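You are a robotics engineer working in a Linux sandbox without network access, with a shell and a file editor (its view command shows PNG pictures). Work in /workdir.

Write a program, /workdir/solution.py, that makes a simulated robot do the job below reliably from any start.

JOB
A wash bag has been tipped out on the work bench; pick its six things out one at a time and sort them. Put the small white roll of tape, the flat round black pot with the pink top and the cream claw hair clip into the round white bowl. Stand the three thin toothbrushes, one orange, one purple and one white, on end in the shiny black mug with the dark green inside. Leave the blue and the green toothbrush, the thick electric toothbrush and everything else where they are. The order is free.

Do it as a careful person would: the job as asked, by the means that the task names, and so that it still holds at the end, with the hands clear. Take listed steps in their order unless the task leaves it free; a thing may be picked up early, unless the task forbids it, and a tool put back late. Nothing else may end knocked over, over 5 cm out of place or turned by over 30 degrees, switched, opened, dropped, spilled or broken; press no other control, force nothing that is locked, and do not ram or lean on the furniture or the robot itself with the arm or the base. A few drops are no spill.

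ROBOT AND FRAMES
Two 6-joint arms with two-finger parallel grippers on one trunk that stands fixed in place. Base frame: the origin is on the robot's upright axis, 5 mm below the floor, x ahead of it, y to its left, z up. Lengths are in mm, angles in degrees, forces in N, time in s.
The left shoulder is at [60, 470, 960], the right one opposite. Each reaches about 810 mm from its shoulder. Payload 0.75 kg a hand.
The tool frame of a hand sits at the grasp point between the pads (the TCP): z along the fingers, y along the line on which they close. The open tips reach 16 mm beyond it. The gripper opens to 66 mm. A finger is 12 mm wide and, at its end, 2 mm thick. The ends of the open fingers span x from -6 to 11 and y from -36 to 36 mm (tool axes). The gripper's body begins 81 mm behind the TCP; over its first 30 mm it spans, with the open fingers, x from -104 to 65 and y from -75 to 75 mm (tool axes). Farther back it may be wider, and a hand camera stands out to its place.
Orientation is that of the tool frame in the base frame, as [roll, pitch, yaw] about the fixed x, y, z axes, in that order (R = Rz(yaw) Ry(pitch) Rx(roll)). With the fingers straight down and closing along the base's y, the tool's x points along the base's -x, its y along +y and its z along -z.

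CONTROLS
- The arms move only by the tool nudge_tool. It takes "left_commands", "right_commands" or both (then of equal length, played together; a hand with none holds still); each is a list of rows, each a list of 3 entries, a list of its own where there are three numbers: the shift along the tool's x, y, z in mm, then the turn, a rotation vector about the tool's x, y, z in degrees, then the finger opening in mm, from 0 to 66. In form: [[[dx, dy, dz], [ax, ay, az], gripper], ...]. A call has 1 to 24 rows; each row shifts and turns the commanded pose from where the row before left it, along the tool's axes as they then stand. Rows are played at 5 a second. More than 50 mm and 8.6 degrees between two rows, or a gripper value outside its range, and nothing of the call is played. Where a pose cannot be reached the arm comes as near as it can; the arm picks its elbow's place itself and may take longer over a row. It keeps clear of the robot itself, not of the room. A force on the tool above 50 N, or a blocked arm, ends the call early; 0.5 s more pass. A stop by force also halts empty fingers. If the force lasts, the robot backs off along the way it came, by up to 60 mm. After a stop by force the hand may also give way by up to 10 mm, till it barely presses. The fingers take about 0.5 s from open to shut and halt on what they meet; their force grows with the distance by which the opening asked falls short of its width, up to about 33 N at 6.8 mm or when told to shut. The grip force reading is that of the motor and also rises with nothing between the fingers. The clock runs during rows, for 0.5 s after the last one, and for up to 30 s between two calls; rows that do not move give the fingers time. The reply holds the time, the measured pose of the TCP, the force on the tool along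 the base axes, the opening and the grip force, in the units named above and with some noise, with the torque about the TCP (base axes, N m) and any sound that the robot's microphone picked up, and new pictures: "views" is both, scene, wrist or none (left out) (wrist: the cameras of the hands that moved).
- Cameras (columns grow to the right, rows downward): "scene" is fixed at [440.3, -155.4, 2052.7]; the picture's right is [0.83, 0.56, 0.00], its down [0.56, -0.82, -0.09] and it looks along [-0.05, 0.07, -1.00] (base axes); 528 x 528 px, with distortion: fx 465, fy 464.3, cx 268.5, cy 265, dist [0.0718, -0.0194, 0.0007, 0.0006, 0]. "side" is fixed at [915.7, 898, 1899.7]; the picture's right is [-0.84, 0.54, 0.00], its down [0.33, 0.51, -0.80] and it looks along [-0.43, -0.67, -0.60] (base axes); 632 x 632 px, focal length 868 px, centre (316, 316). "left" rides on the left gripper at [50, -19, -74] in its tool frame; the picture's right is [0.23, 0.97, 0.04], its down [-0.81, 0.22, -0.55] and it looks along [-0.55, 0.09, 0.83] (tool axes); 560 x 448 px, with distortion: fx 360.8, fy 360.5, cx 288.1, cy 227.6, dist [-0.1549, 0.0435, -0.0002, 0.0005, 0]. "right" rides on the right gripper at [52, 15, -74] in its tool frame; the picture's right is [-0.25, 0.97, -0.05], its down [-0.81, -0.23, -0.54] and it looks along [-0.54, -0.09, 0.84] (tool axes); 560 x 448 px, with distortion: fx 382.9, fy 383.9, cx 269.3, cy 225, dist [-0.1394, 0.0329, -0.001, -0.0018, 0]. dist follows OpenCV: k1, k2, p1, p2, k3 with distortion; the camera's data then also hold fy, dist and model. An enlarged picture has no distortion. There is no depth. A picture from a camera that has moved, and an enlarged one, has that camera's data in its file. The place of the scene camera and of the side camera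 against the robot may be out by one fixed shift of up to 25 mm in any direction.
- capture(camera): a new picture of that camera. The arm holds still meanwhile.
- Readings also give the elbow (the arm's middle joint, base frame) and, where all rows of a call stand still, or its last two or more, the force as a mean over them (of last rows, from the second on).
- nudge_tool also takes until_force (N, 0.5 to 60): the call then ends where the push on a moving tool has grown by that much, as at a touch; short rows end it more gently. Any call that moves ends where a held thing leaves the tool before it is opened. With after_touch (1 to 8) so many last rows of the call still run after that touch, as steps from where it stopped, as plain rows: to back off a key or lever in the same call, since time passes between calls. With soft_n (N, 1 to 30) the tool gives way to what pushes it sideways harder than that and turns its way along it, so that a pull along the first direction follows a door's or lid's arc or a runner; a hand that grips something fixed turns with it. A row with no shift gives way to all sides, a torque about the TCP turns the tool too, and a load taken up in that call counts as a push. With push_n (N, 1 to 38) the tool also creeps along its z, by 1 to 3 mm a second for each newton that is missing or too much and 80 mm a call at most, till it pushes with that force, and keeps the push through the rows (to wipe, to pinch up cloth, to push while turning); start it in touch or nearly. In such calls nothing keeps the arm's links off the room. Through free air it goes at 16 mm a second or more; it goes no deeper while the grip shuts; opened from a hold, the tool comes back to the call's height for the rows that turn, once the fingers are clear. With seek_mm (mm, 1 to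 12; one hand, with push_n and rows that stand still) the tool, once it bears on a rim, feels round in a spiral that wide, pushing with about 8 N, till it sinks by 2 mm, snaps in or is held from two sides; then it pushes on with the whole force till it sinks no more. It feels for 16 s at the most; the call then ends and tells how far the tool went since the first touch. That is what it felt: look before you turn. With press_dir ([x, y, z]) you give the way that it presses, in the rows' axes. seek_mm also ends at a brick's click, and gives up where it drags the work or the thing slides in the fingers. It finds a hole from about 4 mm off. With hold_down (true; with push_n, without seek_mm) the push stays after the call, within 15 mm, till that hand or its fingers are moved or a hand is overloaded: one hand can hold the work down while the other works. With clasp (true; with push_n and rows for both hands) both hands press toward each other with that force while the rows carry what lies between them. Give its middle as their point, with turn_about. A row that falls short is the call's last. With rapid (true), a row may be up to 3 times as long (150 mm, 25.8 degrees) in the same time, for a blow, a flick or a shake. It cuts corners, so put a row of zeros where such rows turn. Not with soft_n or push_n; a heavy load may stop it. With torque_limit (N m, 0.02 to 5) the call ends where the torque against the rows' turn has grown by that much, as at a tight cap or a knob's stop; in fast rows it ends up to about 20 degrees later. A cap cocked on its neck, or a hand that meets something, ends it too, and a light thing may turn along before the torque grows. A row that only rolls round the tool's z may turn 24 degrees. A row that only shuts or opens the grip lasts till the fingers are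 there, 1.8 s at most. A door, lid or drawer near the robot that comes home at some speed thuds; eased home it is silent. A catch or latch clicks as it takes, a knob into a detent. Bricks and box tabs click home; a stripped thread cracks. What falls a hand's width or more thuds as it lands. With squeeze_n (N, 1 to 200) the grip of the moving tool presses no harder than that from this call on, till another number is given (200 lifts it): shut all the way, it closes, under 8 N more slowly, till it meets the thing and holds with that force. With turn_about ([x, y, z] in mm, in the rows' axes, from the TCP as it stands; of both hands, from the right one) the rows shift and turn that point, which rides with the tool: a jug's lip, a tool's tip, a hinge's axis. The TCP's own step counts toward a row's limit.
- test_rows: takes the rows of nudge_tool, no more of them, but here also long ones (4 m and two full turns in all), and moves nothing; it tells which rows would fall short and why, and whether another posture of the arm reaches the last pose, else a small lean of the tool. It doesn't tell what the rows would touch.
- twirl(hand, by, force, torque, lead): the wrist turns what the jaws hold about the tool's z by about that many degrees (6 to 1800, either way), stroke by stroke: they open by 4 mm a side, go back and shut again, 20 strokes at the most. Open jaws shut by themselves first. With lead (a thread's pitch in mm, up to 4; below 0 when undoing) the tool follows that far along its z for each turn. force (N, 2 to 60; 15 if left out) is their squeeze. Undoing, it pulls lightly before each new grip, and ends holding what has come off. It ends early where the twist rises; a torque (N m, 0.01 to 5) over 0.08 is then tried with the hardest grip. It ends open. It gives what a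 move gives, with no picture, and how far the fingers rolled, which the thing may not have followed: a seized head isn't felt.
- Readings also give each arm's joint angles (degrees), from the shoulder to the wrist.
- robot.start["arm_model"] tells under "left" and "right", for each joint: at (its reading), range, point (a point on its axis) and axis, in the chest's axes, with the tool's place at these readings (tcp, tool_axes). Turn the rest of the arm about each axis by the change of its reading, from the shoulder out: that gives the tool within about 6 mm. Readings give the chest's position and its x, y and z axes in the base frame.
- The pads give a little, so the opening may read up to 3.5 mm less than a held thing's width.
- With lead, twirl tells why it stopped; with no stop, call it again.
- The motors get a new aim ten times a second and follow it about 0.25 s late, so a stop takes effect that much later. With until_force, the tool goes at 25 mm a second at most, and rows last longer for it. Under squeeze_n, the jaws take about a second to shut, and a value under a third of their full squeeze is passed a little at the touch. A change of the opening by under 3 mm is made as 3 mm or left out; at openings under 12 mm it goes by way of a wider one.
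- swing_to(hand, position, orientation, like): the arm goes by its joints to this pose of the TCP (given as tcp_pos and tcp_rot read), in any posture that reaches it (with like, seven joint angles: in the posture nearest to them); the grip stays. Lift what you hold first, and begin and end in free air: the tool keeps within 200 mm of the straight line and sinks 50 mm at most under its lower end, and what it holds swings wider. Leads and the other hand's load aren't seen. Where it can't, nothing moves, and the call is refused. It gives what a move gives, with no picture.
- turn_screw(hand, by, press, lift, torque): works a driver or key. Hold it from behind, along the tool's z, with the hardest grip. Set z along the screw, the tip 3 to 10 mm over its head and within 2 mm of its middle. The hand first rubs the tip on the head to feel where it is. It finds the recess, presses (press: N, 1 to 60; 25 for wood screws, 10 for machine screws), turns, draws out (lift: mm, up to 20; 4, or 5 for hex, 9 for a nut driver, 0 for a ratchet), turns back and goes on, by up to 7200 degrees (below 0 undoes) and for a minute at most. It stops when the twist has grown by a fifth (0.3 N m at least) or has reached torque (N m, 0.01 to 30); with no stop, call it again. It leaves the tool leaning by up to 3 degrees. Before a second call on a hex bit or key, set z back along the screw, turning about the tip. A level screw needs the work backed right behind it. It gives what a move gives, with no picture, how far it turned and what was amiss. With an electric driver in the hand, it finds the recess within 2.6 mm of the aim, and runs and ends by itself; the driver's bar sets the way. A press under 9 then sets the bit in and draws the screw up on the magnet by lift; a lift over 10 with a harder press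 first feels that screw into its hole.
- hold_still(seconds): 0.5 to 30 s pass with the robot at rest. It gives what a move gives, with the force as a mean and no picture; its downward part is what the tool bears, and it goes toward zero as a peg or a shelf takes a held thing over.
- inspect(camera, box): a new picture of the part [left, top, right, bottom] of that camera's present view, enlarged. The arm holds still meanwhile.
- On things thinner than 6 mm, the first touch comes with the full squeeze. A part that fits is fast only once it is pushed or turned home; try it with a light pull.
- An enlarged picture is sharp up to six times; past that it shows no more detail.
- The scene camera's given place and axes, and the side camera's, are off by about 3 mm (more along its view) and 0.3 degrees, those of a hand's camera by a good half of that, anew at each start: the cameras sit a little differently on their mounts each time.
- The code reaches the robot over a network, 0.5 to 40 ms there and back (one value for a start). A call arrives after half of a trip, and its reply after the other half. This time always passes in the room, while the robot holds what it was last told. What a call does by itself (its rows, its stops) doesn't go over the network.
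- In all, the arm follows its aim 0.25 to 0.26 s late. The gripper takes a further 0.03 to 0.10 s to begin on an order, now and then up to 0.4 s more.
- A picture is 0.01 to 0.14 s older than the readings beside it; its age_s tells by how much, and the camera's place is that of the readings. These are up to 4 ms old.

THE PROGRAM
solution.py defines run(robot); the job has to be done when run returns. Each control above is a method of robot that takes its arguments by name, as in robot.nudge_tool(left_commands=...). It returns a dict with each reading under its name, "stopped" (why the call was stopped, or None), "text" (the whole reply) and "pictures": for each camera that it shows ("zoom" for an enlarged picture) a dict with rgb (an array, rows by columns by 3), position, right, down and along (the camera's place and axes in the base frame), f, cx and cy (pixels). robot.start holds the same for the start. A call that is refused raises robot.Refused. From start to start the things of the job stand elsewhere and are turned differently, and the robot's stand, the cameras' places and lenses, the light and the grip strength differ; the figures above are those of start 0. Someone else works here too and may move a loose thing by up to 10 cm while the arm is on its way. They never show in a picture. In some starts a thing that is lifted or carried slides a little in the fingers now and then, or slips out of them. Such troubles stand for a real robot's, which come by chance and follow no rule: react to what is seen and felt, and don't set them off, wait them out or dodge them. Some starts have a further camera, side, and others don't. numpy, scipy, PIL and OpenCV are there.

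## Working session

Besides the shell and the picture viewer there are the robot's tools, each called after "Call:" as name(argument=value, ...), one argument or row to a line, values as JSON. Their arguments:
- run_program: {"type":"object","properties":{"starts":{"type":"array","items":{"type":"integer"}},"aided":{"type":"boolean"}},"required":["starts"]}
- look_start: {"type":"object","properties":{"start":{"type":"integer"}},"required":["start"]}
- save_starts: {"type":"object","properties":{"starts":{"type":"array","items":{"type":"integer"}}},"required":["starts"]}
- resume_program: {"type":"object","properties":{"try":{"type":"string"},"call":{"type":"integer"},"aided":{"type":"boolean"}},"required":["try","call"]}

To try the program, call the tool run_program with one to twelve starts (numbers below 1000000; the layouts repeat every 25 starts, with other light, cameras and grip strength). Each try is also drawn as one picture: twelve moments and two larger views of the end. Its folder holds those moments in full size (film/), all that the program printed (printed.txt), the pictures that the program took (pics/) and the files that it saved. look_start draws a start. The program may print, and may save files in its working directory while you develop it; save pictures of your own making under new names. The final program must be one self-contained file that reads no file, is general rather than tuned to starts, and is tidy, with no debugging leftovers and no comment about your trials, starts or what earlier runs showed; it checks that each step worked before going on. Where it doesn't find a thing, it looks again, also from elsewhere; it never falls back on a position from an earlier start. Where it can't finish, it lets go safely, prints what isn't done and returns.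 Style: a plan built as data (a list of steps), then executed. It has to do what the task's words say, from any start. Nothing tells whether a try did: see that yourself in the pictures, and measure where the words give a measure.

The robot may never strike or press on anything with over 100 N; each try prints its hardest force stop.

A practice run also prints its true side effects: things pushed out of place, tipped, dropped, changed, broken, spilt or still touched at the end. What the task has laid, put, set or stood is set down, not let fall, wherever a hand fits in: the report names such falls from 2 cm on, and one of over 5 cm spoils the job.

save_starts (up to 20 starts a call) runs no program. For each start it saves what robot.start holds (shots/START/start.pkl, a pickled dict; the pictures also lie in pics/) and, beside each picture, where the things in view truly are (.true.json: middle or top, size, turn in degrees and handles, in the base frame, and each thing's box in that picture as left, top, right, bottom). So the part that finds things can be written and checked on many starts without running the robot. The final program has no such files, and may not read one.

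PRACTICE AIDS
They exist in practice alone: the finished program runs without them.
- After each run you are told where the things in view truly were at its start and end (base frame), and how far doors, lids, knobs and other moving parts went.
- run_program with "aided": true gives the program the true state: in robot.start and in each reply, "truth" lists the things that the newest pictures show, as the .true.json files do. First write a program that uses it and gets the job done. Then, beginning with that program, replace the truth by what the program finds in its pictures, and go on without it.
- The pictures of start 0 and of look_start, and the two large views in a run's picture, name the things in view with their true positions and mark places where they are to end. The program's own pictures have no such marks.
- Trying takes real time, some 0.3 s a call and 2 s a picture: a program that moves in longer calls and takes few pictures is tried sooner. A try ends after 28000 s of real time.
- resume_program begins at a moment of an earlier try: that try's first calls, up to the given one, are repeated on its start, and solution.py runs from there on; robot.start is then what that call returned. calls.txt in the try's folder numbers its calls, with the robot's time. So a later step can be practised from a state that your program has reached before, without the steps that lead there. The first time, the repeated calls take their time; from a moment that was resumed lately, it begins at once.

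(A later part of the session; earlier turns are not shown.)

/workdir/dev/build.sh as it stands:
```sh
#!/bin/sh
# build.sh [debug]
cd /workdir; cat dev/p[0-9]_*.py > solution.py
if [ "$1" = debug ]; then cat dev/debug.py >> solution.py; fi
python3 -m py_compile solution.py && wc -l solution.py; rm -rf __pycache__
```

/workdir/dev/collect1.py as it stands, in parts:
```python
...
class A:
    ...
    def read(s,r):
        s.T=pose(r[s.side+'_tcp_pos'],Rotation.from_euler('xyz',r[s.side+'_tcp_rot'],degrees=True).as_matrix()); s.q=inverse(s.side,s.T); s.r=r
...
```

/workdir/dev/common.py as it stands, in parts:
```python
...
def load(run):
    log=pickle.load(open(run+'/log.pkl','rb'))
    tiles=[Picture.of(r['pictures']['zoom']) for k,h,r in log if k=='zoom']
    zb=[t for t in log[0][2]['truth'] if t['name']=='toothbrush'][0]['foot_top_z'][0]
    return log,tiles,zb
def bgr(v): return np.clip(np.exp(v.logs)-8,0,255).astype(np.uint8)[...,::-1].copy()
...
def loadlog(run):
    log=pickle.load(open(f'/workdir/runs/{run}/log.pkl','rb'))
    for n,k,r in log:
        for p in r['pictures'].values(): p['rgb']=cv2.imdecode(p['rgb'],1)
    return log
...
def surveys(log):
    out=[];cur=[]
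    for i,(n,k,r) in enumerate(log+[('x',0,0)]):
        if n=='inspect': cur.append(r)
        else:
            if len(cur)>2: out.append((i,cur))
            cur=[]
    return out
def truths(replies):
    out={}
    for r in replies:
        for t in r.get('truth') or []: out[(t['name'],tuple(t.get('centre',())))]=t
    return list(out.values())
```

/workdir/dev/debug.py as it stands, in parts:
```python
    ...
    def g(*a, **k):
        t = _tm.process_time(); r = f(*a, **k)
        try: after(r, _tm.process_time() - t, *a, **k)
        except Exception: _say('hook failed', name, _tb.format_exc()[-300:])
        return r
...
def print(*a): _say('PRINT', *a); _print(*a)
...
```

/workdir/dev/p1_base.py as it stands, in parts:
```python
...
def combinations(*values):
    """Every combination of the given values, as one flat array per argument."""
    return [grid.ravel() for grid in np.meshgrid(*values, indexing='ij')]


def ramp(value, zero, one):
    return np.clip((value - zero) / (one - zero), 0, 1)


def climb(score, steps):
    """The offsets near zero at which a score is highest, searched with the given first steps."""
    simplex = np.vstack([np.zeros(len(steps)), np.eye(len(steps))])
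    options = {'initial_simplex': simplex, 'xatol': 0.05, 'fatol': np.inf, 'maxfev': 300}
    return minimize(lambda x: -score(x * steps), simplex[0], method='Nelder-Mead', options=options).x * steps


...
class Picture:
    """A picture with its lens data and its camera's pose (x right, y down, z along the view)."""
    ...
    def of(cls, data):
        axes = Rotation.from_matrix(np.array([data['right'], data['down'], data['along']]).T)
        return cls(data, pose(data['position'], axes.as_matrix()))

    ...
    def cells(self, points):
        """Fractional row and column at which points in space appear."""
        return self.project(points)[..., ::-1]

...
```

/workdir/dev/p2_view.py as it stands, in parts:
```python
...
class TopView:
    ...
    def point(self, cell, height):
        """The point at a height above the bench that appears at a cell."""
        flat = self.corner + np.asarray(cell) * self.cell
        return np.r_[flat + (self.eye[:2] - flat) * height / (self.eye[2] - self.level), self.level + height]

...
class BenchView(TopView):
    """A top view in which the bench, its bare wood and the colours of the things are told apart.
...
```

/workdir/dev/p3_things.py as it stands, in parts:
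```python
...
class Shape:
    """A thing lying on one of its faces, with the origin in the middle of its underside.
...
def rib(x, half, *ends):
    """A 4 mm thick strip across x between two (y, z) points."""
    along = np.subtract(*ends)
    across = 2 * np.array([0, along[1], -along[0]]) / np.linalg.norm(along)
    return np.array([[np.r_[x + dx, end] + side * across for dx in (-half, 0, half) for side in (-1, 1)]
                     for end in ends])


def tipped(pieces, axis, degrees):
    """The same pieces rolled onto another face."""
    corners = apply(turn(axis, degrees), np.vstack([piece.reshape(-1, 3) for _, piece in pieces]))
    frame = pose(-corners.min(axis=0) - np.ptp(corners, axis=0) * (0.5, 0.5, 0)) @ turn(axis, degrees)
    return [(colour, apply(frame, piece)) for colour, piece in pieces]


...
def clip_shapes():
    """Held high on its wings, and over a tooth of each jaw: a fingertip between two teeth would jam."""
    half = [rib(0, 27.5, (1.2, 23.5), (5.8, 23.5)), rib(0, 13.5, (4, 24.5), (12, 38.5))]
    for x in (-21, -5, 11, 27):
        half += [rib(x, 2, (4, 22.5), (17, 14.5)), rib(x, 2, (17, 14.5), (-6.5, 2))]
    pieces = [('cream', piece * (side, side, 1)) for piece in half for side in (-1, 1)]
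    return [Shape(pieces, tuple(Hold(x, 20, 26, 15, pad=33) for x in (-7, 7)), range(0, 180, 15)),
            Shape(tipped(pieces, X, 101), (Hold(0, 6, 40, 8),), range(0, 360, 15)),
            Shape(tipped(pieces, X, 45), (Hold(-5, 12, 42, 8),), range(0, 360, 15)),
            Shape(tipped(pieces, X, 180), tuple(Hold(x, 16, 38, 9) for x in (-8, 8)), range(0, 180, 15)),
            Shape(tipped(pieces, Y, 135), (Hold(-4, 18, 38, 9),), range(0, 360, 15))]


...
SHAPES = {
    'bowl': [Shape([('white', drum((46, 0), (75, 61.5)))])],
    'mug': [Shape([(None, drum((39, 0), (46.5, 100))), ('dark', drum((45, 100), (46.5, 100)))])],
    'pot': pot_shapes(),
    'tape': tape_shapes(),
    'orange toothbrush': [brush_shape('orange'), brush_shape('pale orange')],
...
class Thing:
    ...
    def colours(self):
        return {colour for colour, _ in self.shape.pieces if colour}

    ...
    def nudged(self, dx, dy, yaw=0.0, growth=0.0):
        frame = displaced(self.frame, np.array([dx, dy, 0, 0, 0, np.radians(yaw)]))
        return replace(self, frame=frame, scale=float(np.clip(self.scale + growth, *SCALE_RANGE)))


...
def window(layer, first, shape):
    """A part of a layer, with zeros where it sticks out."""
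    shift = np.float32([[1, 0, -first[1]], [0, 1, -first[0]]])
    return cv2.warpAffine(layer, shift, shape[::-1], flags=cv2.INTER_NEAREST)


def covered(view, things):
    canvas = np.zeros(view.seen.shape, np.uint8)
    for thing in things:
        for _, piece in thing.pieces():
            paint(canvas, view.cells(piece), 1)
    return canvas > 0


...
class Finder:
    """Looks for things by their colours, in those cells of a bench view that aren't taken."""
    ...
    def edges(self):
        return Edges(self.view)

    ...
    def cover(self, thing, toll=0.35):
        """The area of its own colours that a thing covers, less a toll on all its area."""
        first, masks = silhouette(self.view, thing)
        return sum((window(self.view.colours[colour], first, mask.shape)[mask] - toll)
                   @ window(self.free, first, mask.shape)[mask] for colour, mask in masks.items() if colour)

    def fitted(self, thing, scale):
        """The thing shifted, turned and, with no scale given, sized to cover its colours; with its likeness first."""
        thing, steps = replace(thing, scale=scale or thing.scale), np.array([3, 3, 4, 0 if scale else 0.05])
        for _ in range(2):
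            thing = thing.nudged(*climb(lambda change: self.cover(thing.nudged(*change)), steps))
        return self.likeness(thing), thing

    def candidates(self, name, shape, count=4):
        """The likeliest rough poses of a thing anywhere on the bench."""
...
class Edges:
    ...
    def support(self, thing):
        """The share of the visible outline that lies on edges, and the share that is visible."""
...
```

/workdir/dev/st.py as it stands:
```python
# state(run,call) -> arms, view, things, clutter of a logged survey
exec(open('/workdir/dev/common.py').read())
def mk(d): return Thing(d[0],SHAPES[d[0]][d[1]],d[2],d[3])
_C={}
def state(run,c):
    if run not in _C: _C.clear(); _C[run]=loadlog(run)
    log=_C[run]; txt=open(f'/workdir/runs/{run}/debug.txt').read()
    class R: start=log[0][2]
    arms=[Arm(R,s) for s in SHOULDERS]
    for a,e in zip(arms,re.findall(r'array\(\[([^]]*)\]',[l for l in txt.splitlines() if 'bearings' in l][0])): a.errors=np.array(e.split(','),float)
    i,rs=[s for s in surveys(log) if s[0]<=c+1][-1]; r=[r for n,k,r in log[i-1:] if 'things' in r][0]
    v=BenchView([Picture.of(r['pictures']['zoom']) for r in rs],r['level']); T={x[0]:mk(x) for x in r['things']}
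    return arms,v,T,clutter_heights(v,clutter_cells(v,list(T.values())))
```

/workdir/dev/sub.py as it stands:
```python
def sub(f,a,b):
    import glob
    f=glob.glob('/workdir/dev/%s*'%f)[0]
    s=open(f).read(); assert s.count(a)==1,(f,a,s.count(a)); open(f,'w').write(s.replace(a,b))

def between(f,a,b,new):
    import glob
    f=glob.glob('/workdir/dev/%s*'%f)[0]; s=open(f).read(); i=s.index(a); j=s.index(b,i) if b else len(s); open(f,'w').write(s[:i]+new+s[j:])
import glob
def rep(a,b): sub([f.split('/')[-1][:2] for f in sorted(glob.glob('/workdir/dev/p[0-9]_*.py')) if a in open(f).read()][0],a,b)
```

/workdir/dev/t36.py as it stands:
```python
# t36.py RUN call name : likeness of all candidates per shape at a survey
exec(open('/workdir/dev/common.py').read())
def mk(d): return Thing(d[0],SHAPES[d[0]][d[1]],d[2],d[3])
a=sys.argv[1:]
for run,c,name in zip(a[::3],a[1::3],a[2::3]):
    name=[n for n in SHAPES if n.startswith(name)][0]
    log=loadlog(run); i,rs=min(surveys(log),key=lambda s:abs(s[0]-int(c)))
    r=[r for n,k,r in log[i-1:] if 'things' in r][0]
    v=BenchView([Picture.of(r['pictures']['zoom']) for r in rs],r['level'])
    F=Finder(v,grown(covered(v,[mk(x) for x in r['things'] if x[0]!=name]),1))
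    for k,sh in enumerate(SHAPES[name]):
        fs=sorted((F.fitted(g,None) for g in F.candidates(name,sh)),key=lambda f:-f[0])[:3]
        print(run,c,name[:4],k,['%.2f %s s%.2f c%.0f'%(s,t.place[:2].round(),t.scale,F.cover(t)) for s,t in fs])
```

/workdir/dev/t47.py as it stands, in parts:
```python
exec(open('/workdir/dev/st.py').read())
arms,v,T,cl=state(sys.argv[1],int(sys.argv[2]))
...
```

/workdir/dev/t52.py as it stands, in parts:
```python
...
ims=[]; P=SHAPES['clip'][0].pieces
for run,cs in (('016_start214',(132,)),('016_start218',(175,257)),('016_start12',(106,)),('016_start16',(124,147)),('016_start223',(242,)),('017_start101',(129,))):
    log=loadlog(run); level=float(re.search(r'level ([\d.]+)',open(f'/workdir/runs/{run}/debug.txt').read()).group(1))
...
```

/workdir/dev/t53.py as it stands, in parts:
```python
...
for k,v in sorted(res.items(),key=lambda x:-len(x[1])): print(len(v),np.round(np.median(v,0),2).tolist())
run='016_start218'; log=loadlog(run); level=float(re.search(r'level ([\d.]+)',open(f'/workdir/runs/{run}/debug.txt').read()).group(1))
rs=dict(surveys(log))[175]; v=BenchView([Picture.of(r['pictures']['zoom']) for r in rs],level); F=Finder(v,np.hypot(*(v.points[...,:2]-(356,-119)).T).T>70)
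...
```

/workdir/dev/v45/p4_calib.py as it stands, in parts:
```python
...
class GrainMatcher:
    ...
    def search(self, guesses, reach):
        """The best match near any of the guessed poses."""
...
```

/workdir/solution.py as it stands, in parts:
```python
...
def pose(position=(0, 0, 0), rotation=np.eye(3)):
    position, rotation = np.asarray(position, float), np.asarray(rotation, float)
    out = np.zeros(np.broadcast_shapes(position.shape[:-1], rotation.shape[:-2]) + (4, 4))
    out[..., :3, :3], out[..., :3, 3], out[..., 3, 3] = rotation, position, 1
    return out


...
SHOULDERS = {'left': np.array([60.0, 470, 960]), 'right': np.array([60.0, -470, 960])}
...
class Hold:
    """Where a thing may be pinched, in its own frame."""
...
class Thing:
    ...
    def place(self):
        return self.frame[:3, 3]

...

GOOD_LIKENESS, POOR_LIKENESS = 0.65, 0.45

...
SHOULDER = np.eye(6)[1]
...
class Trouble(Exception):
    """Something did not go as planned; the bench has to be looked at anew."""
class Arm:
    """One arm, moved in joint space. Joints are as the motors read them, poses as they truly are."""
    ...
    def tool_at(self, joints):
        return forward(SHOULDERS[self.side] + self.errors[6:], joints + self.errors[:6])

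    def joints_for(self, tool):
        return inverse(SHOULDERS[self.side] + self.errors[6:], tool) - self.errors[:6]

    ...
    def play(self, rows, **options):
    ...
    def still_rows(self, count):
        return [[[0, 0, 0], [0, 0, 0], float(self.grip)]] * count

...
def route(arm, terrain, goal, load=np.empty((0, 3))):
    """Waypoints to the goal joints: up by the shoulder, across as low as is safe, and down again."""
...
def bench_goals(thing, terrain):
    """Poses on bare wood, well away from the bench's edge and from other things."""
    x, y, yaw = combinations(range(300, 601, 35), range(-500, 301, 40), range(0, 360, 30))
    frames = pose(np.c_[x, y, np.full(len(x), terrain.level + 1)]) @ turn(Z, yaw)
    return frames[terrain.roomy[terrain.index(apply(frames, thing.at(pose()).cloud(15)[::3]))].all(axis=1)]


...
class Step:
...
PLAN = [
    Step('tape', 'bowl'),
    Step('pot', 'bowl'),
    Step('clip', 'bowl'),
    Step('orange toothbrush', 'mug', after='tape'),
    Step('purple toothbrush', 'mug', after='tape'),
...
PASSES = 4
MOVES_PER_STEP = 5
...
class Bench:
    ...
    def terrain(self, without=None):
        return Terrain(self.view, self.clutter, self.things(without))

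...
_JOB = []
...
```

View /tmp/a.png

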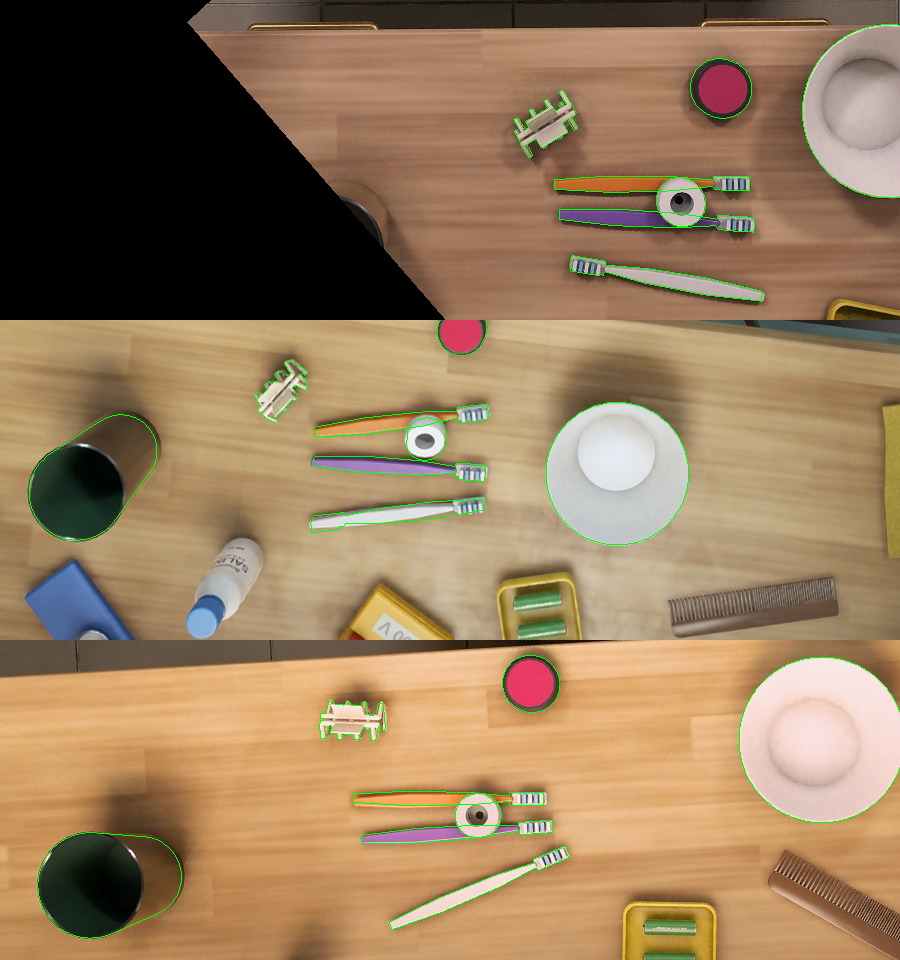

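```bash
cd /workdir && cat > dev/inject2.py <<'E'

# ---- practice only: tumble the clip on purpose to exercise its other faces
_follow = Arm.follow; _N = [0]
PLAN[:] = [Step('clip', 'bowl')]; MOVES_PER_STEP = 8; PASSES = 2
def _inj(s, w, pace=1.0):
    c = _JOB[0].carrying
    if c and pace == 0.8 and _N[0] < 4:
        _N[0] += 1; B = _JOB[0].bench
        spots = bench_goals(c.thing, B.terrain(without='clip'))[:, :3, 3]
        sp = spots[np.linalg.norm(spots[:, :2] - (430, c.thing.place[1] * .6 + SHOULDERS[s.side][1] * .4), axis=1).argmin()]
        q = s.aim.copy(); q[3:] = [(0, 45, 0), (40, 60, 90), (-45, 70, 40), (0, 30, 90)][_N[0] - 1]
        q = s.joints_for(pose(sp + 75 * Z, s.tool_at(q)[:3, :3]))
        if np.isfinite(q).all():
            _follow(s, route(s, B.terrain(without='clip'), q), pace)
            s.play([[[0, 0, 0], [0, 0, 0], 66]] * 2); s.grip = 66; s.play(s.still_rows(2)); _follow(s, [s.aim - 10 * SHOULDER])
            raise Trouble('INJ')
    return _follow(s, w, pace)
Arm.follow = _inj
E
sh dev/build.sh debug && cat dev/inject2.py >> solution.py
```

```text
1616 solution.py
```

Call:
run_program(
  starts=[509,218,207,104],
  aided=true,
)

```text
start 509: the program ran to its end; ended at 249 s after 134 calls; force stops 0; side effects: none; picture: runs/029_start509/film.png
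truly, at the start (base frame, mm): tape roll middle [459.0, -77.0, 918.0], turned 67.0 degrees; washing bowl middle [398.0, 143.0, 939.0], turned 148.0 degrees; gel pot middle [368.0, -44.0, 915.0], turned 11.0 degrees; hair clip middle [339.0, -123.0, 927.0], turned 162.0 degrees; toothbrush middle [516.0, -108.0, 913.0], turned 84.0 degrees; tooth mug middle [420.0, -441.0, 957.0], turned 44.0 degrees; toothbrush middle [483.0, -120.0, 913.0], turned 88.0 degrees; toothbrush middle [443.0, -132.0, 913.0], turned 98.0 degrees; fifth hair clip jaw middle [346.0, -108.0, 926.0], turned to -0.0 degrees (shut 0.0, open 45.0); cleaning cloth middle [433.0, 490.0, 908.0], its own corners [[530.0, 419.0, 908.0], [504.0, 581.0, 908.0], [341.0, 558.0, 908.0], [367.0, 396.0, 908.0]], 100% lying open; folded glasses middle [482.0, 675.0, 926.0], turned -101.0 degrees; pill crusher lever middle [623.0, -385.0, 1005.0], turned to -75.0 degrees (shut -75.0, open 0.0); battery tester slider middle [631.0, -174.0, 935.0], slid to -0.0 (shut 0.0, open 15.0)
truly, at the end (base frame, mm): tape roll middle [459.0, -77.0, 918.0], turned 67.0 degrees; washing bowl middle [402.0, 140.0, 939.0], turned 149.0 degrees; gel pot middle [368.0, -44.0, 915.0], turned 11.0 degrees; hair clip middle [459.0, 273.0, 918.0], turned -120.0 degrees; toothbrush middle [516.0, -108.0, 913.0], turned 84.0 degrees; tooth mug middle [420.0, -441.0, 957.0], turned 44.0 degrees; toothbrush middle [483.0, -120.0, 913.0], turned 88.0 degrees; toothbrush middle [443.0, -132.0, 913.0], turned 98.0 degrees; cleaning cloth middle [433.0, 490.0, 908.0], its own corners [[530.0, 419.0, 908.0], [504.0, 581.0, 908.0], [341.0, 558.0, 908.0], [367.0, 396.0, 908.0]], 100% lying open; folded glasses middle [482.0, 675.0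, 926.0], turned -101.0 degrees; fifth hair clip jaw middle [463.0, 273.0, 934.0], turned to -0.0 degrees (shut 0.0, open 45.0); pill crusher lever middle [623.0, -385.0, 1005.0], turned to -75.0 degrees (shut -75.0, open 0.0); second wednesday morning lid middle [360.0, -906.0, 926.0], turned to -0.0 degrees (shut 0.0, open 115.0); tablet middle [613.0, -613.0, 912.0], turned -125.0 degrees
truly, parts that move: fifth hair clip jaw turns from 0 (shut) to 45 (open) degrees: -0 at the start, -0 to 45 on the way, -0 at the end; pill crusher lever turns from -75 (shut) to 0 (open) degrees: -75 at the start, -75 to -75 on the way, -75 at the end; battery tester slider slides from 0 (shut) to 15 (open) mm: -0 at the start, -0 to -0 on the way, -0 at the end; second wednesday morning lid turns from 0 (shut) to 115 (open) degrees: -0 at the start, -0 to -0 on the way, -0 at the end
INJ
INJ
INJ
INJ
the clip is not in sight
not done: the clip is not in the bowl

start 218: the program ran to its end; ended at 227 s after 168 calls; force stops 0; side effects: hair clip was dropped, not set down; hair clip was let fall 5 cm into its place; picture: runs/029_start218/film.png
truly, at the start (base frame, mm): tape roll middle [454.0, -17.0, 911.0], turned 96.0 degrees; washing bowl middle [434.0, 210.0, 923.0], turned -53.0 degrees; gel pot middle [342.0, -6.0, 902.0], turned -141.0 degrees; hair clip middle [338.0, -159.0, 913.0], turned -122.0 degrees; toothbrush middle [528.0, -86.0, 901.0], turned -69.0 degrees; tooth mug middle [542.0, -391.0, 946.0], turned 110.0 degrees; toothbrush middle [468.0, -49.0, 901.0], turned 98.0 degrees; toothbrush middle [431.0, -47.0, 901.0], turned 93.0 degrees; fifth hair clip jaw middle [327.0, -150.0, 912.0], turned to -0.0 degrees (shut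 0.0, open 45.0); cleaning cloth middle [346.0, 557.0, 897.0], its own corners [[450.0, 500.0, 897.0], [404.0, 657.0, 897.0], [245.0, 613.0, 896.0], [292.0, 456.0, 897.0]], 100% lying open; water jug middle [577.0, 528.0, 956.0], turned 102.0 degrees; saline bottle cap middle [624.0, -156.0, 1005.0], turned -118.0 degrees; folded glasses middle [371.0, 747.0, 915.0], turned -94.0 degrees; saline bottle middle [624.0, -156.0, 952.0], turned -118.0 degrees; comb middle [564.0, 340.0, 896.0], turned -75.0 degrees; scarf ring middle [529.0, 714.0, 902.0], turned 96.0 degrees
truly, at the end (base frame, mm): tape roll middle [454.0, -17.0, 911.0], turned 96.0 degrees; washing bowl middle [434.0, 210.0, 923.0], turned -53.0 degrees; gel pot middle [342.0, -6.0, 902.0], turned -141.0 degrees; hair clip middle [470.0, -401.0, 905.0], turned 6.0 degrees; toothbrush middle [539.0, -71.0, 901.0], turned -49.0 degrees; tooth mug middle [542.0, -391.0, 946.0], turned 110.0 degrees; toothbrush middle [468.0, -49.0, 901.0], turned 98.0 degrees; toothbrush middle [431.0, -47.0, 901.0], turned 93.0 degrees; cleaning cloth middle [346.0, 557.0, 897.0], its own corners [[450.0, 500.0, 897.0], [404.0, 657.0, 897.0], [245.0, 613.0, 896.0], [292.0, 456.0, 897.0]], 100% lying open; folded glasses middle [371.0, 747.0, 915.0], turned -94.0 degrees; fifth hair clip jaw middle [468.0, -398.0, 919.0], turned to -0.0 degrees (shut 0.0, open 45.0); second monday morning lid middle [444.0, -783.0, 915.0], turned to -0.0 degrees (shut 0.0, open 115.0); water jug middle [577.0, 528.0, 956.0], turned 102.0 degrees; second tuesday morning lid middle [449.0, -810.0, 915.0], turned to -0.0 degrees (shut 0.0, open 115.0); second wednesday morning lid middle [454.0, -837.0, 915.0], turned to -0.0 degrees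 (shut 0.0, open 115.0); second thursday morning lid middle [459.0, -864.0, 915.0], turned to -0.0 degrees (shut 0.0, open 115.0)
truly, parts that move: fifth hair clip jaw turns from 0 (shut) to 45 (open) degrees: -0 at the start, -0 to -0 on the way, -0 at the end; battery drawer slides from 0 (shut) to 345 (open) mm: 0 at the start, 0 to 0 on the way, 0 at the end; second monday morning lid turns from 0 (shut) to 115 (open) degrees: -0 at the start, -0 to -0 on the way, -0 at the end; second tuesday morning lid turns from 0 (shut) to 115 (open) degrees: -0 at the start, -0 to -0 on the way, -0 at the end; second wednesday morning lid turns from 0 (shut) to 115 (open) degrees: -0 at the start, -0 to -0 on the way, -0 at the end; battery tester slider slides from 0 (shut) to 15 (open) mm: -0 at the start, -0 to -0 on the way, -0 at the end; second thursday morning lid turns from 0 (shut) to 115 (open) degrees: -0 at the start, -0 to -0 on the way, -0 at the end; pill crusher lever turns from -75 (shut) to 0 (open) degrees: -75 at the start, -75 to -75 on the way, -75 at the end
INJ
INJ
INJ
INJ
the clip is not in sight
not done: the clip is not in the bowl

start 207: the program ran to its end; ended at 216 s after 158 calls; force stops 0; side effects: hair clip on the floor; picture: runs/029_start207/film.png
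truly, at the start (base frame, mm): tape roll middle [470.0, -87.0, 904.0], turned 93.0 degrees; washing bowl middle [398.0, 242.0, 918.0], turned -116.0 degrees; gel pot middle [341.0, -36.0, 895.0], turned 164.0 degrees; hair clip middle [371.0, -209.0, 906.0], turned 88.0 degrees; toothbrush middle [542.0, -88.0, 894.0], turned 113.0 degrees; tooth mug middle [530.0, -423.0, 938.0], turned 180.0 degrees; toothbrush middle [487.0, -109.0, 894.0], turned 94.0 degrees; toothbrush middle [455.0, -116.0, 894.0], turned 91.0 degrees; fifth hair clip jaw middle [386.0, -211.0, 906.0], turned to -0.0 degrees (shut 0.0, open 45.0); cleaning cloth middle [392.0, 485.0, 889.0], its own corners [[492.0, 423.0, 889.0], [455.0, 580.0, 889.0], [296.0, 545.0, 889.0], [334.0, 387.0, 890.0]], 100% lying open; water jug middle [568.0, 505.0, 949.0], turned 53.0 degrees; folded glasses middle [426.0, 671.0, 907.0], turned -97.0 degrees; saline bottle cap middle [638.0, -265.0, 1000.0], turned -42.0 degrees; saline bottle middle [639.0, -265.0, 946.0], turned -42.0 degrees; scarf ring middle [581.0, 629.0, 894.0], turned 93.0 degrees; comb middle [566.0, 282.0, 888.0], turned -120.0 degrees
truly, at the end (base frame, mm): tape roll middle [470.0, -87.0, 904.0], turned 93.0 degrees; washing bowl middle [398.0, 242.0, 918.0], turned -116.0 degrees; gel pot middle [341.0, -36.0, 895.0], turned 164.0 degrees; hair clip middle [598.0, -5.0, 11.0], turned 66.0 degrees; toothbrush middle [542.0, -88.0, 894.0], turned 113.0 degrees; tooth mug middle [531.0, -422.0, 938.0], turned 180.0 degrees; toothbrush middle [487.0, -109.0, 894.0], turned 94.0 degrees; toothbrush middle [455.0, -116.0, 894.0], turned 91.0 degrees; cleaning cloth middle [392.0, 485.0, 889.0], its own corners [[492.0, 423.0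, 889.0], [455.0, 580.0, 889.0], [296.0, 545.0, 889.0], [334.0, 387.0, 890.0]], 100% lying open; folded glasses middle [426.0, 671.0, 907.0], turned -97.0 degrees; water jug middle [568.0, 505.0, 949.0], turned 53.0 degrees; second monday morning lid middle [421.0, -838.0, 908.0], turned to -0.0 degrees (shut 0.0, open 115.0); scarf ring middle [581.0, 629.0, 894.0], turned 93.0 degrees; second tuesday morning lid middle [424.0, -866.0, 908.0], turned to -0.0 degrees (shut 0.0, open 115.0)
truly, parts that move: fifth hair clip jaw turns from 0 (shut) to 45 (open) degrees: -0 at the start, -0 to 45 on the way, -0 at the end; pill crusher lever turns from -75 (shut) to 0 (open) degrees: -75 at the start, -75 to -75 on the way, -75 at the end; battery tester slider slides from 0 (shut) to 14 (open) mm: -0 at the start, -0 to -0 on the way, -0 at the end; dental drawer slides from 0 (shut) to 341 (open) mm: -0 at the start, -0 to -0 on the way, -0 at the end; tablet drawer slides from 0 (shut) to 341 (open) mm: 0 at the start, 0 to 0 on the way, 0 at the end; second monday morning lid turns from 0 (shut) to 115 (open) degrees: -0 at the start, -0 to -0 on the way, -0 at the end; second tuesday morning lid turns from 0 (shut) to 115 (open) degrees: -0 at the start, -0 to -0 on the way, -0 at the end
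the clip is no longer where it was
INJ
INJ
the clip is not in sight
the clip is not in sight
not done: the clip is not in the bowl

start 104: the program ran to its end; ended at 97 s after 61 calls; force stops 0; side effects: none; picture: runs/029_start104/film.png
truly, at the start (base frame, mm): tape roll middle [435.0, -23.0, 849.0], turned 84.0 degrees; washing bowl middle [422.0, 193.0, 864.0], turned -24.0 degrees; gel pot middle [349.0, 20.0, 842.0], turned -164.0 degrees; hair clip middle [375.0, -202.0, 852.0], turned -162.0 degrees; toothbrush middle [492.0, -89.0, 840.0], turned 79.0 degrees; tooth mug middle [452.0, -303.0, 881.0], turned 176.0 degrees; toothbrush middle [449.0, -42.0, 840.0], turned 84.0 degrees; toothbrush middle [414.0, -51.0, 840.0], turned 85.0 degrees; fifth hair clip jaw middle [373.0, -188.0, 852.0], turned to -0.0 degrees (shut 0.0, open 45.0); saline bottle cap middle [580.0, -182.0, 938.0], turned -154.0 degrees; saline bottle middle [580.0, -182.0, 887.0], turned -154.0 degrees; rechargeable battery middle [568.0, 118.0, 843.0], turned -82.0 degrees; rechargeable battery middle [594.0, 121.0, 843.0], turned -82.0 degrees; battery tester middle [610.0, -34.0, 847.0], turned -94.0 degrees; battery tray middle [606.0, 123.0, 840.0], turned -82.0 degrees; rechargeable battery middle [620.0, 125.0, 843.0], turned -82.0 degrees
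truly, at the end (base frame, mm): tape roll middle [435.0, -23.0, 849.0], turned 84.0 degrees; washing bowl middle [422.0, 193.0, 864.0], turned -24.0 degrees; gel pot middle [349.0, 20.0, 842.0], turned -164.0 degrees; hair clip middle [420.0, -243.0, 857.0], turned 8.0 degrees; toothbrush middle [492.0, -89.0, 840.0], turned 79.0 degrees; tooth mug middle [452.0, -303.0, 881.0], turned 175.0 degrees; toothbrush middle [449.0, -42.0, 840.0], turned 84.0 degrees; toothbrush middle [414.0, -51.0, 840.0], turned 85.0 degrees; second monday morning lid middle [279.0, -718.0, 852.0], turned to -0.0 degrees (shut 0.0, open 115.0); second tuesday morning lid middle [279.0, -743.0, 852.0], turned to -0.0 degrees (shut 0.0, open 115.0); second wednesday morning lid middle [278.0, -769.0, 852.0], turned to -0.0 degrees (shut 0.0, open 115.0); cleaning cloth middle [446.0, 520.0, 836.0], its own corners [[530.0, 448.0, 836.0], [518.0, 600.0, 836.0], [366.0, 590.0, 835.0], [378.0, 438.0, 836.0]], 100% lying open; second thursday morning lid middle [277.0, -795.0, 852.0], turned to -0.0 degrees (shut 0.0, open 115.0); morning pill organiser middle [280.0, -795.0, 842.0], turned -92.0 degrees; tablet middle [492.0, -529.0, 839.0], turned -139.0 degrees; second friday morning lid middle [276.0, -820.0, 852.0], turned to -0.0 degrees (shut 0.0, open 115.0)
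truly, parts that move: fifth hair clip jaw turns from 0 (shut) to 45 (open) degrees: -0 at the start, -0 to -0 on the way, -0 at the end; pill crusher lever turns from -75 (shut) to 0 (open) degrees: -75 at the start, -75 to -75 on the way, -75 at the end; second monday morning lid turns from 0 (shut) to 115 (open) degrees: -0 at the start, -0 to -0 on the way, -0 at the end; second tuesday morning lid turns from 0 (shut) to 115 (open) degrees: -0 at the start, -0 to -0 on the way, -0 at the end; second wednesday morning lid turns from 0 (shut) to 115 (open) degrees: -0 at the start, -0 to -0 on the way, -0 at the end; second thursday morning lid turns from 0 (shut) to 115 (open) degrees: -0 at the start, -0 to -0 on the way, -0 at the end; second friday morning lid turns from 0 (shut) to 115 (open) degrees: -0 at the start, -0 to -0 on the way, -0 at the end; battery tester slider slides from 0 (shut) to 14 (open) mm: -0 at the start, -0 to -0 on the way, -0 at the end
INJ
there is no safe way to bring the clip to the bowl
there is no safe way to bring the clip to the bowl
not done: the clip is not in the bowl
```

```bash
cd /workdir && cat > dev/t55.py <<'E'
# clip crops at each survey with the logged fit
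exec(open('/workdir/dev/st.py').read())
rows=[]
for run in sys.argv[1:]:
    log=loadlog(run); ims=[]; txt=open(f'/workdir/runs/{run}/debug.txt').read()
    for i,rs in surveys(log)[1:7]:
        r=[r for n,k,r in log[i-1:] if 'things' in r][0]; v=BenchView([Picture.of(x['pictures']['zoom']) for x in rs],r['level'])
        T=[t for t in truths(rs) if t['name']=='hair clip']; th=[x for x in r['things'] if x[0]=='clip']
        print(run,i,[(t['centre'],t.get('tilt')) for t in T],'shape',[x[1] for x in th])
        if not T and not th: continue
        rr,c=v.cells(np.array(T[0]['centre'],float) if T else th[0][2][:3,3]).astype(int); W=lambda a,i=1:cv2.resize(window(a,(rr-50,c-50),(100,100)),None,fx=2,fy=2,interpolation=i)
        a=W(bgr(v)); cv2.drawContours(a,cv2.findContours(W(covered(v,map(mk,th)).astype(np.uint8),0),1,1)[0],-1,(0,160,0),1); cv2.putText(a,str(i),(2,12),0,.5,(0,0,255)); ims.append(a)
    rows.append(np.hstack(ims+[ims[0]*0]*(6-len(ims))))
cv2.imwrite('/tmp/a.png',np.vstack(rows))
E
OMP_NUM_THREADS=1 python3 dev/t55.py 029_start509 029_start218 029_start207 029_start104; grep -h "grip\|PRINT\|SOUND" runs/029_start207/debug.txt | cut -c1-120
```

```text
029_start509 48 [([557.0, 42.0, 918.0], 103)] shape [2]
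029_start509 71 [([532.0, 219.0, 918.0], 103)] shape [1]
029_start509 91 [([460.0, 292.0, 918.0], 103)] shape [1]
029_start509 111 [([459.0, 273.0, 918.0], 103)] shape []
029_start509 135 [([459.0, 273.0, 918.0], 103)] shape [1]
029_start218 59 [([368.0, -187.0, 916.0], 103)] shape [1]
029_start218 86 [([579.0, -170.0, 916.0], 102)] shape [1]
029_start218 114 [([470.0, -327.0, 905.0], 103)] shape [1]
029_start218 139 [([470.0, -401.0, 905.0], 103)] shape []
029_start218 169 [([470.0, -401.0, 905.0], 103)] shape []
029_start207 48 [([398.0, -138.0, 906.0], 0)] shape [0]
029_start207 73 [([422.0, -259.0, 898.0], 103)] shape [1]
029_start207 99 [([598.0, -5.0, 11.0], 103)] shape []
029_start207 129 [([598.0, -5.0, 11.0], 103)] shape []
029_start207 159 [([598.0, -5.0, 11.0], 103)] shape []
029_start104 62 [([420.0, -243.0, 857.0], 136)] shape [4]
[34 59s] PRINT the clip is no longer where it was
[53 76s]   grip 0 -> 24.2
[54 78s] SOUND heard: thud
[58 87s] PRINT INJ
[59 92s]   grip 0 -> 0.0
[78 112s]   grip 0 -> 44.0
[83 124s] SOUND heard: thud
[84 125s] PRINT INJ
[85 130s]   grip 0 -> 0.0
[116 174s] PRINT the clip is not in sight
[146 216s] PRINT the clip is not in sight
[158 216s] PRINT not done: the clip is not in the bowl
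```

View /tmp/a.png

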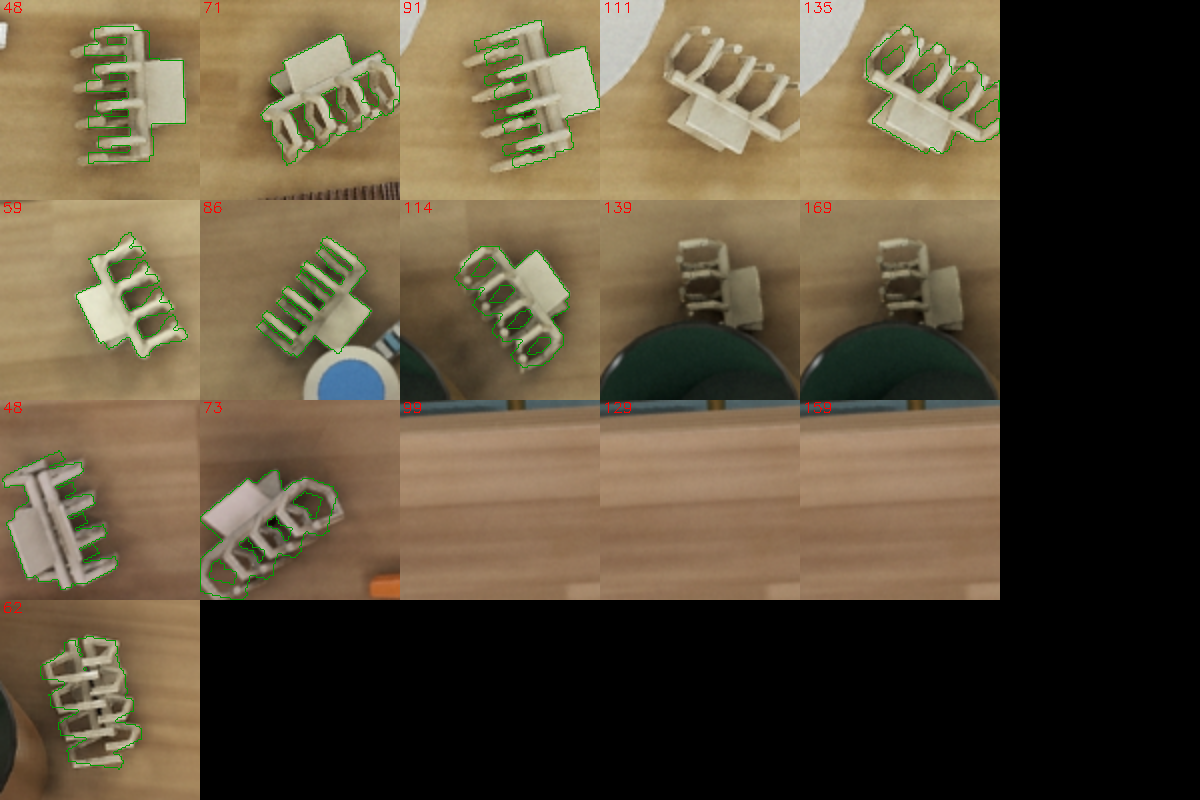

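```bash
cd /workdir; cat > dev/t56.py <<'E'
exec(open('/workdir/dev/st.py').read())
import os,copy
if not os.path.exists('/tmp/side.pkl'):
    D=[]
    for run,cs in (('016_start214',(132,)),('016_start12',(106,)),('016_start16',(124,147)),('017_start101',(129,)),('029_start509',(9,48,71,91,111)),('029_start218',(59,86,114)),('029_start207',(48,73))):
        log=loadlog(run); level=float(re.search(r'level ([\d.]+)',open(f'/workdir/runs/{run}/debug.txt').read()).group(1))
        for i,rs in surveys(log):
            if i in cs:
                T=[t for t in truths(rs+[log[0][2]]*(i==9)) if t['name']=='hair clip'][0]
                v=BenchView([Picture.of(r['pictures']['zoom']) for r in rs],level); r,c=v.cells(np.array(T['centre'],float)).astype(int)-75; sl=np.s_[r:r+150,c:c+150]
                d=dict(eye=v.eye,level=v.level,cell=1.,corner=v.corner+(r,c),colours={'cream':v.colours['cream'][sl].copy()},**{k:getattr(v,k)[sl].copy() for k in('logs','seen','bench','ground','points')})
                D.append((run[-3:]+':%d'%i,T,d))
    pickle.dump(D,open('/tmp/side.pkl','wb'))
D=[]
for tag,T,d in pickle.load(open('/tmp/side.pkl','rb')):
    v=object.__new__(BenchView); v.__dict__=d; F=Finder(v,np.hypot(*(v.points[...,:2]-T['centre'][:2]).T).T>62); k=int(T.get('tilt',0)>50)
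    l,t=max([F.fitted(g.nudged(0,0,0,gr),None) for g in F.candidates('clip',SHAPES['clip'][k]) for gr in(0,)],key=lambda f:f[0]); e=F.edges.support(t)[0]
    print(tag,k,'new %.2f edge %.2f old %.2f'%(l,e,(l/[1,.85][k])**2/ramp(e,.5,.9)*[1,.85][k]),'scale %.2f true %.2f'%(t.scale,sum(T['size'])/124.5),T['size']); D.append([tag,k,F,t,sum(T['size'])/124.5])
if len(sys.argv)>1:
    def shapes(p):
        bz,wy,wz,ky,kz,ey,ez,wl,bl,x0,x1,rz,roll=p
        half=[rib(0,bl,(1.2,bz),(5.8,bz)),rib(0,wl,(4,bz+1),(wy,wz))]
        for x in np.linspace(x0,x1,4): half+=[rib(x,2,(4,rz),(ky,kz)),rib(x,2,(ky,kz),(ey,ez))]
        P=[('cream',q*(s,s,1)) for q in half for s in(-1,1)]
        return [Shape(tipped(P,X,0)),Shape(tipped(P,X,roll))]
    p=np.array([23.5,12,38.5,17,14.5,-6.5,2,13.5,27.5,-21,27,22.5,103.])
    for it in range(3):
        sh=shapes(p)
        for d in D:
            t=replace(d[3],shape=sh[d[1]],scale=d[4]); d[3]=t.nudged(*climb(lambda c:d[2].edges.support(t.nudged(*c))[0]+d[2].cover(t.nudged(*c))/2000,np.array([1,1,2.])))
        def f(p):
            sh=shapes(p); return np.mean([d[2].edges.support(t)[0]+d[2].cover(t,.2)/2000 for d in D for t in [replace(d[3],shape=sh[d[1]])]])
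        best=f(p); print('%.3f'%best)
        for rep in range(2):
          for k in range(len(p)-1):
            for st in (1,-1,.5,-.5):
                q=p.copy(); q[k]+=st; v=f(q)
                if v>best: best,p=v,q
        print('%.3f'%best,p,flush=True)
E
OMP_NUM_THREADS=1 python3 dev/t56.py fit
```

```text
214:132 1 new 0.60 edge 0.82 old 0.52 scale 1.12 true 1.15 [65.0, 32.0, 46.0]
t12:106 1 new 0.60 edge 0.78 old 0.60 scale 1.15 true 1.15 [65.0, 32.0, 46.0]
t16:124 1 new 0.61 edge 0.81 old 0.57 scale 1.04 true 1.05 [60.0, 29.0, 42.0]
t16:147 1 new 0.64 edge 0.82 old 0.59 scale 1.07 true 1.05 [60.0, 29.0, 42.0]
101:129 1 new 0.78 edge 0.92 old 0.72 scale 0.91 true 0.92 [52.0, 25.0, 37.0]
509:9 0 new 0.77 edge 0.87 old 0.64 scale 1.10 true 1.12 [64.0, 31.0, 45.0]
509:48 1 new 0.65 edge 0.88 old 0.53 scale 1.11 true 1.12 [64.0, 31.0, 45.0]Traceback (most recent call last):
  File "/workdir/dev/t56.py", line 17, in <module>
    l,t=max([F.fitted(g.nudged(0,0,0,gr),None) for g in F.candidates('clip',SHAPES['clip'][k]) for gr in(0,)],key=lambda f:f[0]); e=F.edges.support(t)[0]
        ~~~^^^^^^^^^^^^^^^^^^^^^^^^^^^^^^^^^^^^^^^^^^^^^^^^^^^^^^^^^^^^^^^^^^^^^^^^^^^^^^^^^^^^^^^^^^^^^^^^^^^^^^^^^^^^^^^^^^^^^
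ValueError: max() iterable argument is empty
```

```bash
cd /workdir && python3 - <<'E'
s=open('dev/t56.py').read()
s=s.replace("l,t=max([F.fitted(g.nudged(0,0,0,gr),None) for g in F.candidates('clip',SHAPES['clip'][k]) for gr in(0,)],key=lambda f:f[0])","w=v.colours['cream']*F.free*(np.hypot(*(v.points[...,:2]-T['centre'][:2]-(0,8)).T).T<42); c=v.point([(w*x).sum()/w.sum() for x in np.indices(w.shape)],20); gs=[Thing('clip',SHAPES['clip'][k],pose(c-20*Z),sum(T['size'])/124.5).nudged(*q) for q in np.transpose(combinations(range(-8,9,2),range(-8,9,2),range(0,360,12)))]; l,t=max([F.fitted(g,None) for g in sorted(gs,key=F.cover)[-3:]],key=lambda f:f[0])")
open('dev/t56.py','w').write(s)
E
OMP_NUM_THREADS=1 python3 dev/t56.py fit & OMP_NUM_THREADS=1 python3 dev/t36.py 029_start509 111 clip > /tmp/o1; wait; cat /tmp/o1
```

```text
214:132 1 new 0.60 edge 0.83 old 0.52 scale 1.14 true 1.15 [65.0, 32.0, 46.0]
t12:106 1 new 0.60 edge 0.78 old 0.60 scale 1.15 true 1.15 [65.0, 32.0, 46.0]
t16:124 1 new 0.61 edge 0.81 old 0.57 scale 1.04 true 1.05 [60.0, 29.0, 42.0]
t16:147 1 new 0.64 edge 0.83 old 0.59 scale 1.07 true 1.05 [60.0, 29.0, 42.0]
101:129 1 new 0.78 edge 0.92 old 0.72 scale 0.91 true 0.92 [52.0, 25.0, 37.0]
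509:9 0 new 0.76 edge 0.87 old 0.64 scale 1.11 true 1.12 [64.0, 31.0, 45.0]
509:48 1 new 0.64 edge 0.87 old 0.53 scale 1.11 true 1.12 [64.0, 31.0, 45.0]
509:71 1 new 0.68 edge 0.88 old 0.57 scale 1.10 true 1.12 [64.0, 31.0, 45.0]
509:91 1 new 0.63 edge 0.86 old 0.53 scale 1.11 true 1.12 [64.0, 31.0, 45.0]
509:111 1 new 0.49 edge 0.74 old 0.46 scale 1.12 true 1.12 [64.0, 31.0, 45.0]
218:59 1 new 0.69 edge 0.88 old 0.60 scale 0.96 true 0.98 [56.0, 27.0, 39.0]
218:86 1 new 0.71 edge 0.94 old 0.60 scale 0.98 true 0.98 [56.0, 27.0, 39.0]
218:114 1 new 0.63 edge 0.81 old 0.60 scale 0.98 true 0.98 [56.0, 27.0, 39.0]
207:48 0 new 0.92 edge 0.92 old 0.84 scale 1.04 true 1.04 [59.0, 29.0, 42.0]
207:73 1 new 0.66 edge 0.83 old 0.62 scale 1.06 true 1.04 [59.0, 29.0, 42.0]
1.379
1.379 [ 23.5  12.   38.5  17.   14.5  -6.5   2.   13.5  27.5 -21.   27.   22.5 103. ]
1.380
1.380 [ 23.5  12.   38.5  17.   14.5  -6.5   2.   13.5  27.5 -21.   27.   22.5 103. ]
1.380
1.380 [ 23.5  12.   38.5  17.   14.5  -6.5   2.   13.5  27.5 -21.   27.   22.5 103. ]
029_start509 111 clip 0 ['0.28 [466. 276.] s0.85 c394', '0.19 [ 634. -115.] s1.00 c315', '0.00 [ 619. -394.] s1.22 c1509']
029_start509 111 clip 1 ['0.45 [459. 284.] s1.08 c506', '0.19 [471. 278.] s0.82 c334', '0.00 [ 615. -394.] s1.22 c1486']
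029_start509 111 clip 2 ['0.38 [465. 279.] s0.95 c471', '0.23 [ 628. -112.] s0.99 c216', '0.10 [ 613. -395.] s1.22 c1696']
029_start509 111 clip 3 ['0.30 [465. 278.] s0.82 c456', '0.14 [ 632. -114.] s1.03 c317', '0.09 [ 620. -394.] s1.22 c1491']
029_start509 111 clip 4 ['0.44 [466. 276.] s0.87 c472', '0.18 [ 629. -118.] s0.88 c319', '0.09 [ 618. -391.] s1.22 c1610']
```

```bash
cd /workdir && python3 - <<'E'
exec(open('dev/sub.py').read())
rep("""            Shape(tipped(pieces, X, 45), (Hold(-5, 12, 42, 8),), range(0, 360, 15)),
""","")
rep("tipped(pieces, X, 101)","tipped(pieces, X, 102)")
rep("GOOD_LIKENESS, POOR_LIKENESS = 0.65, 0.45","GOOD_LIKENESS, POOR_LIKENESS = 0.65, 0.4")
E
sh dev/build.sh debug
```

```text
1615 solution.py
```

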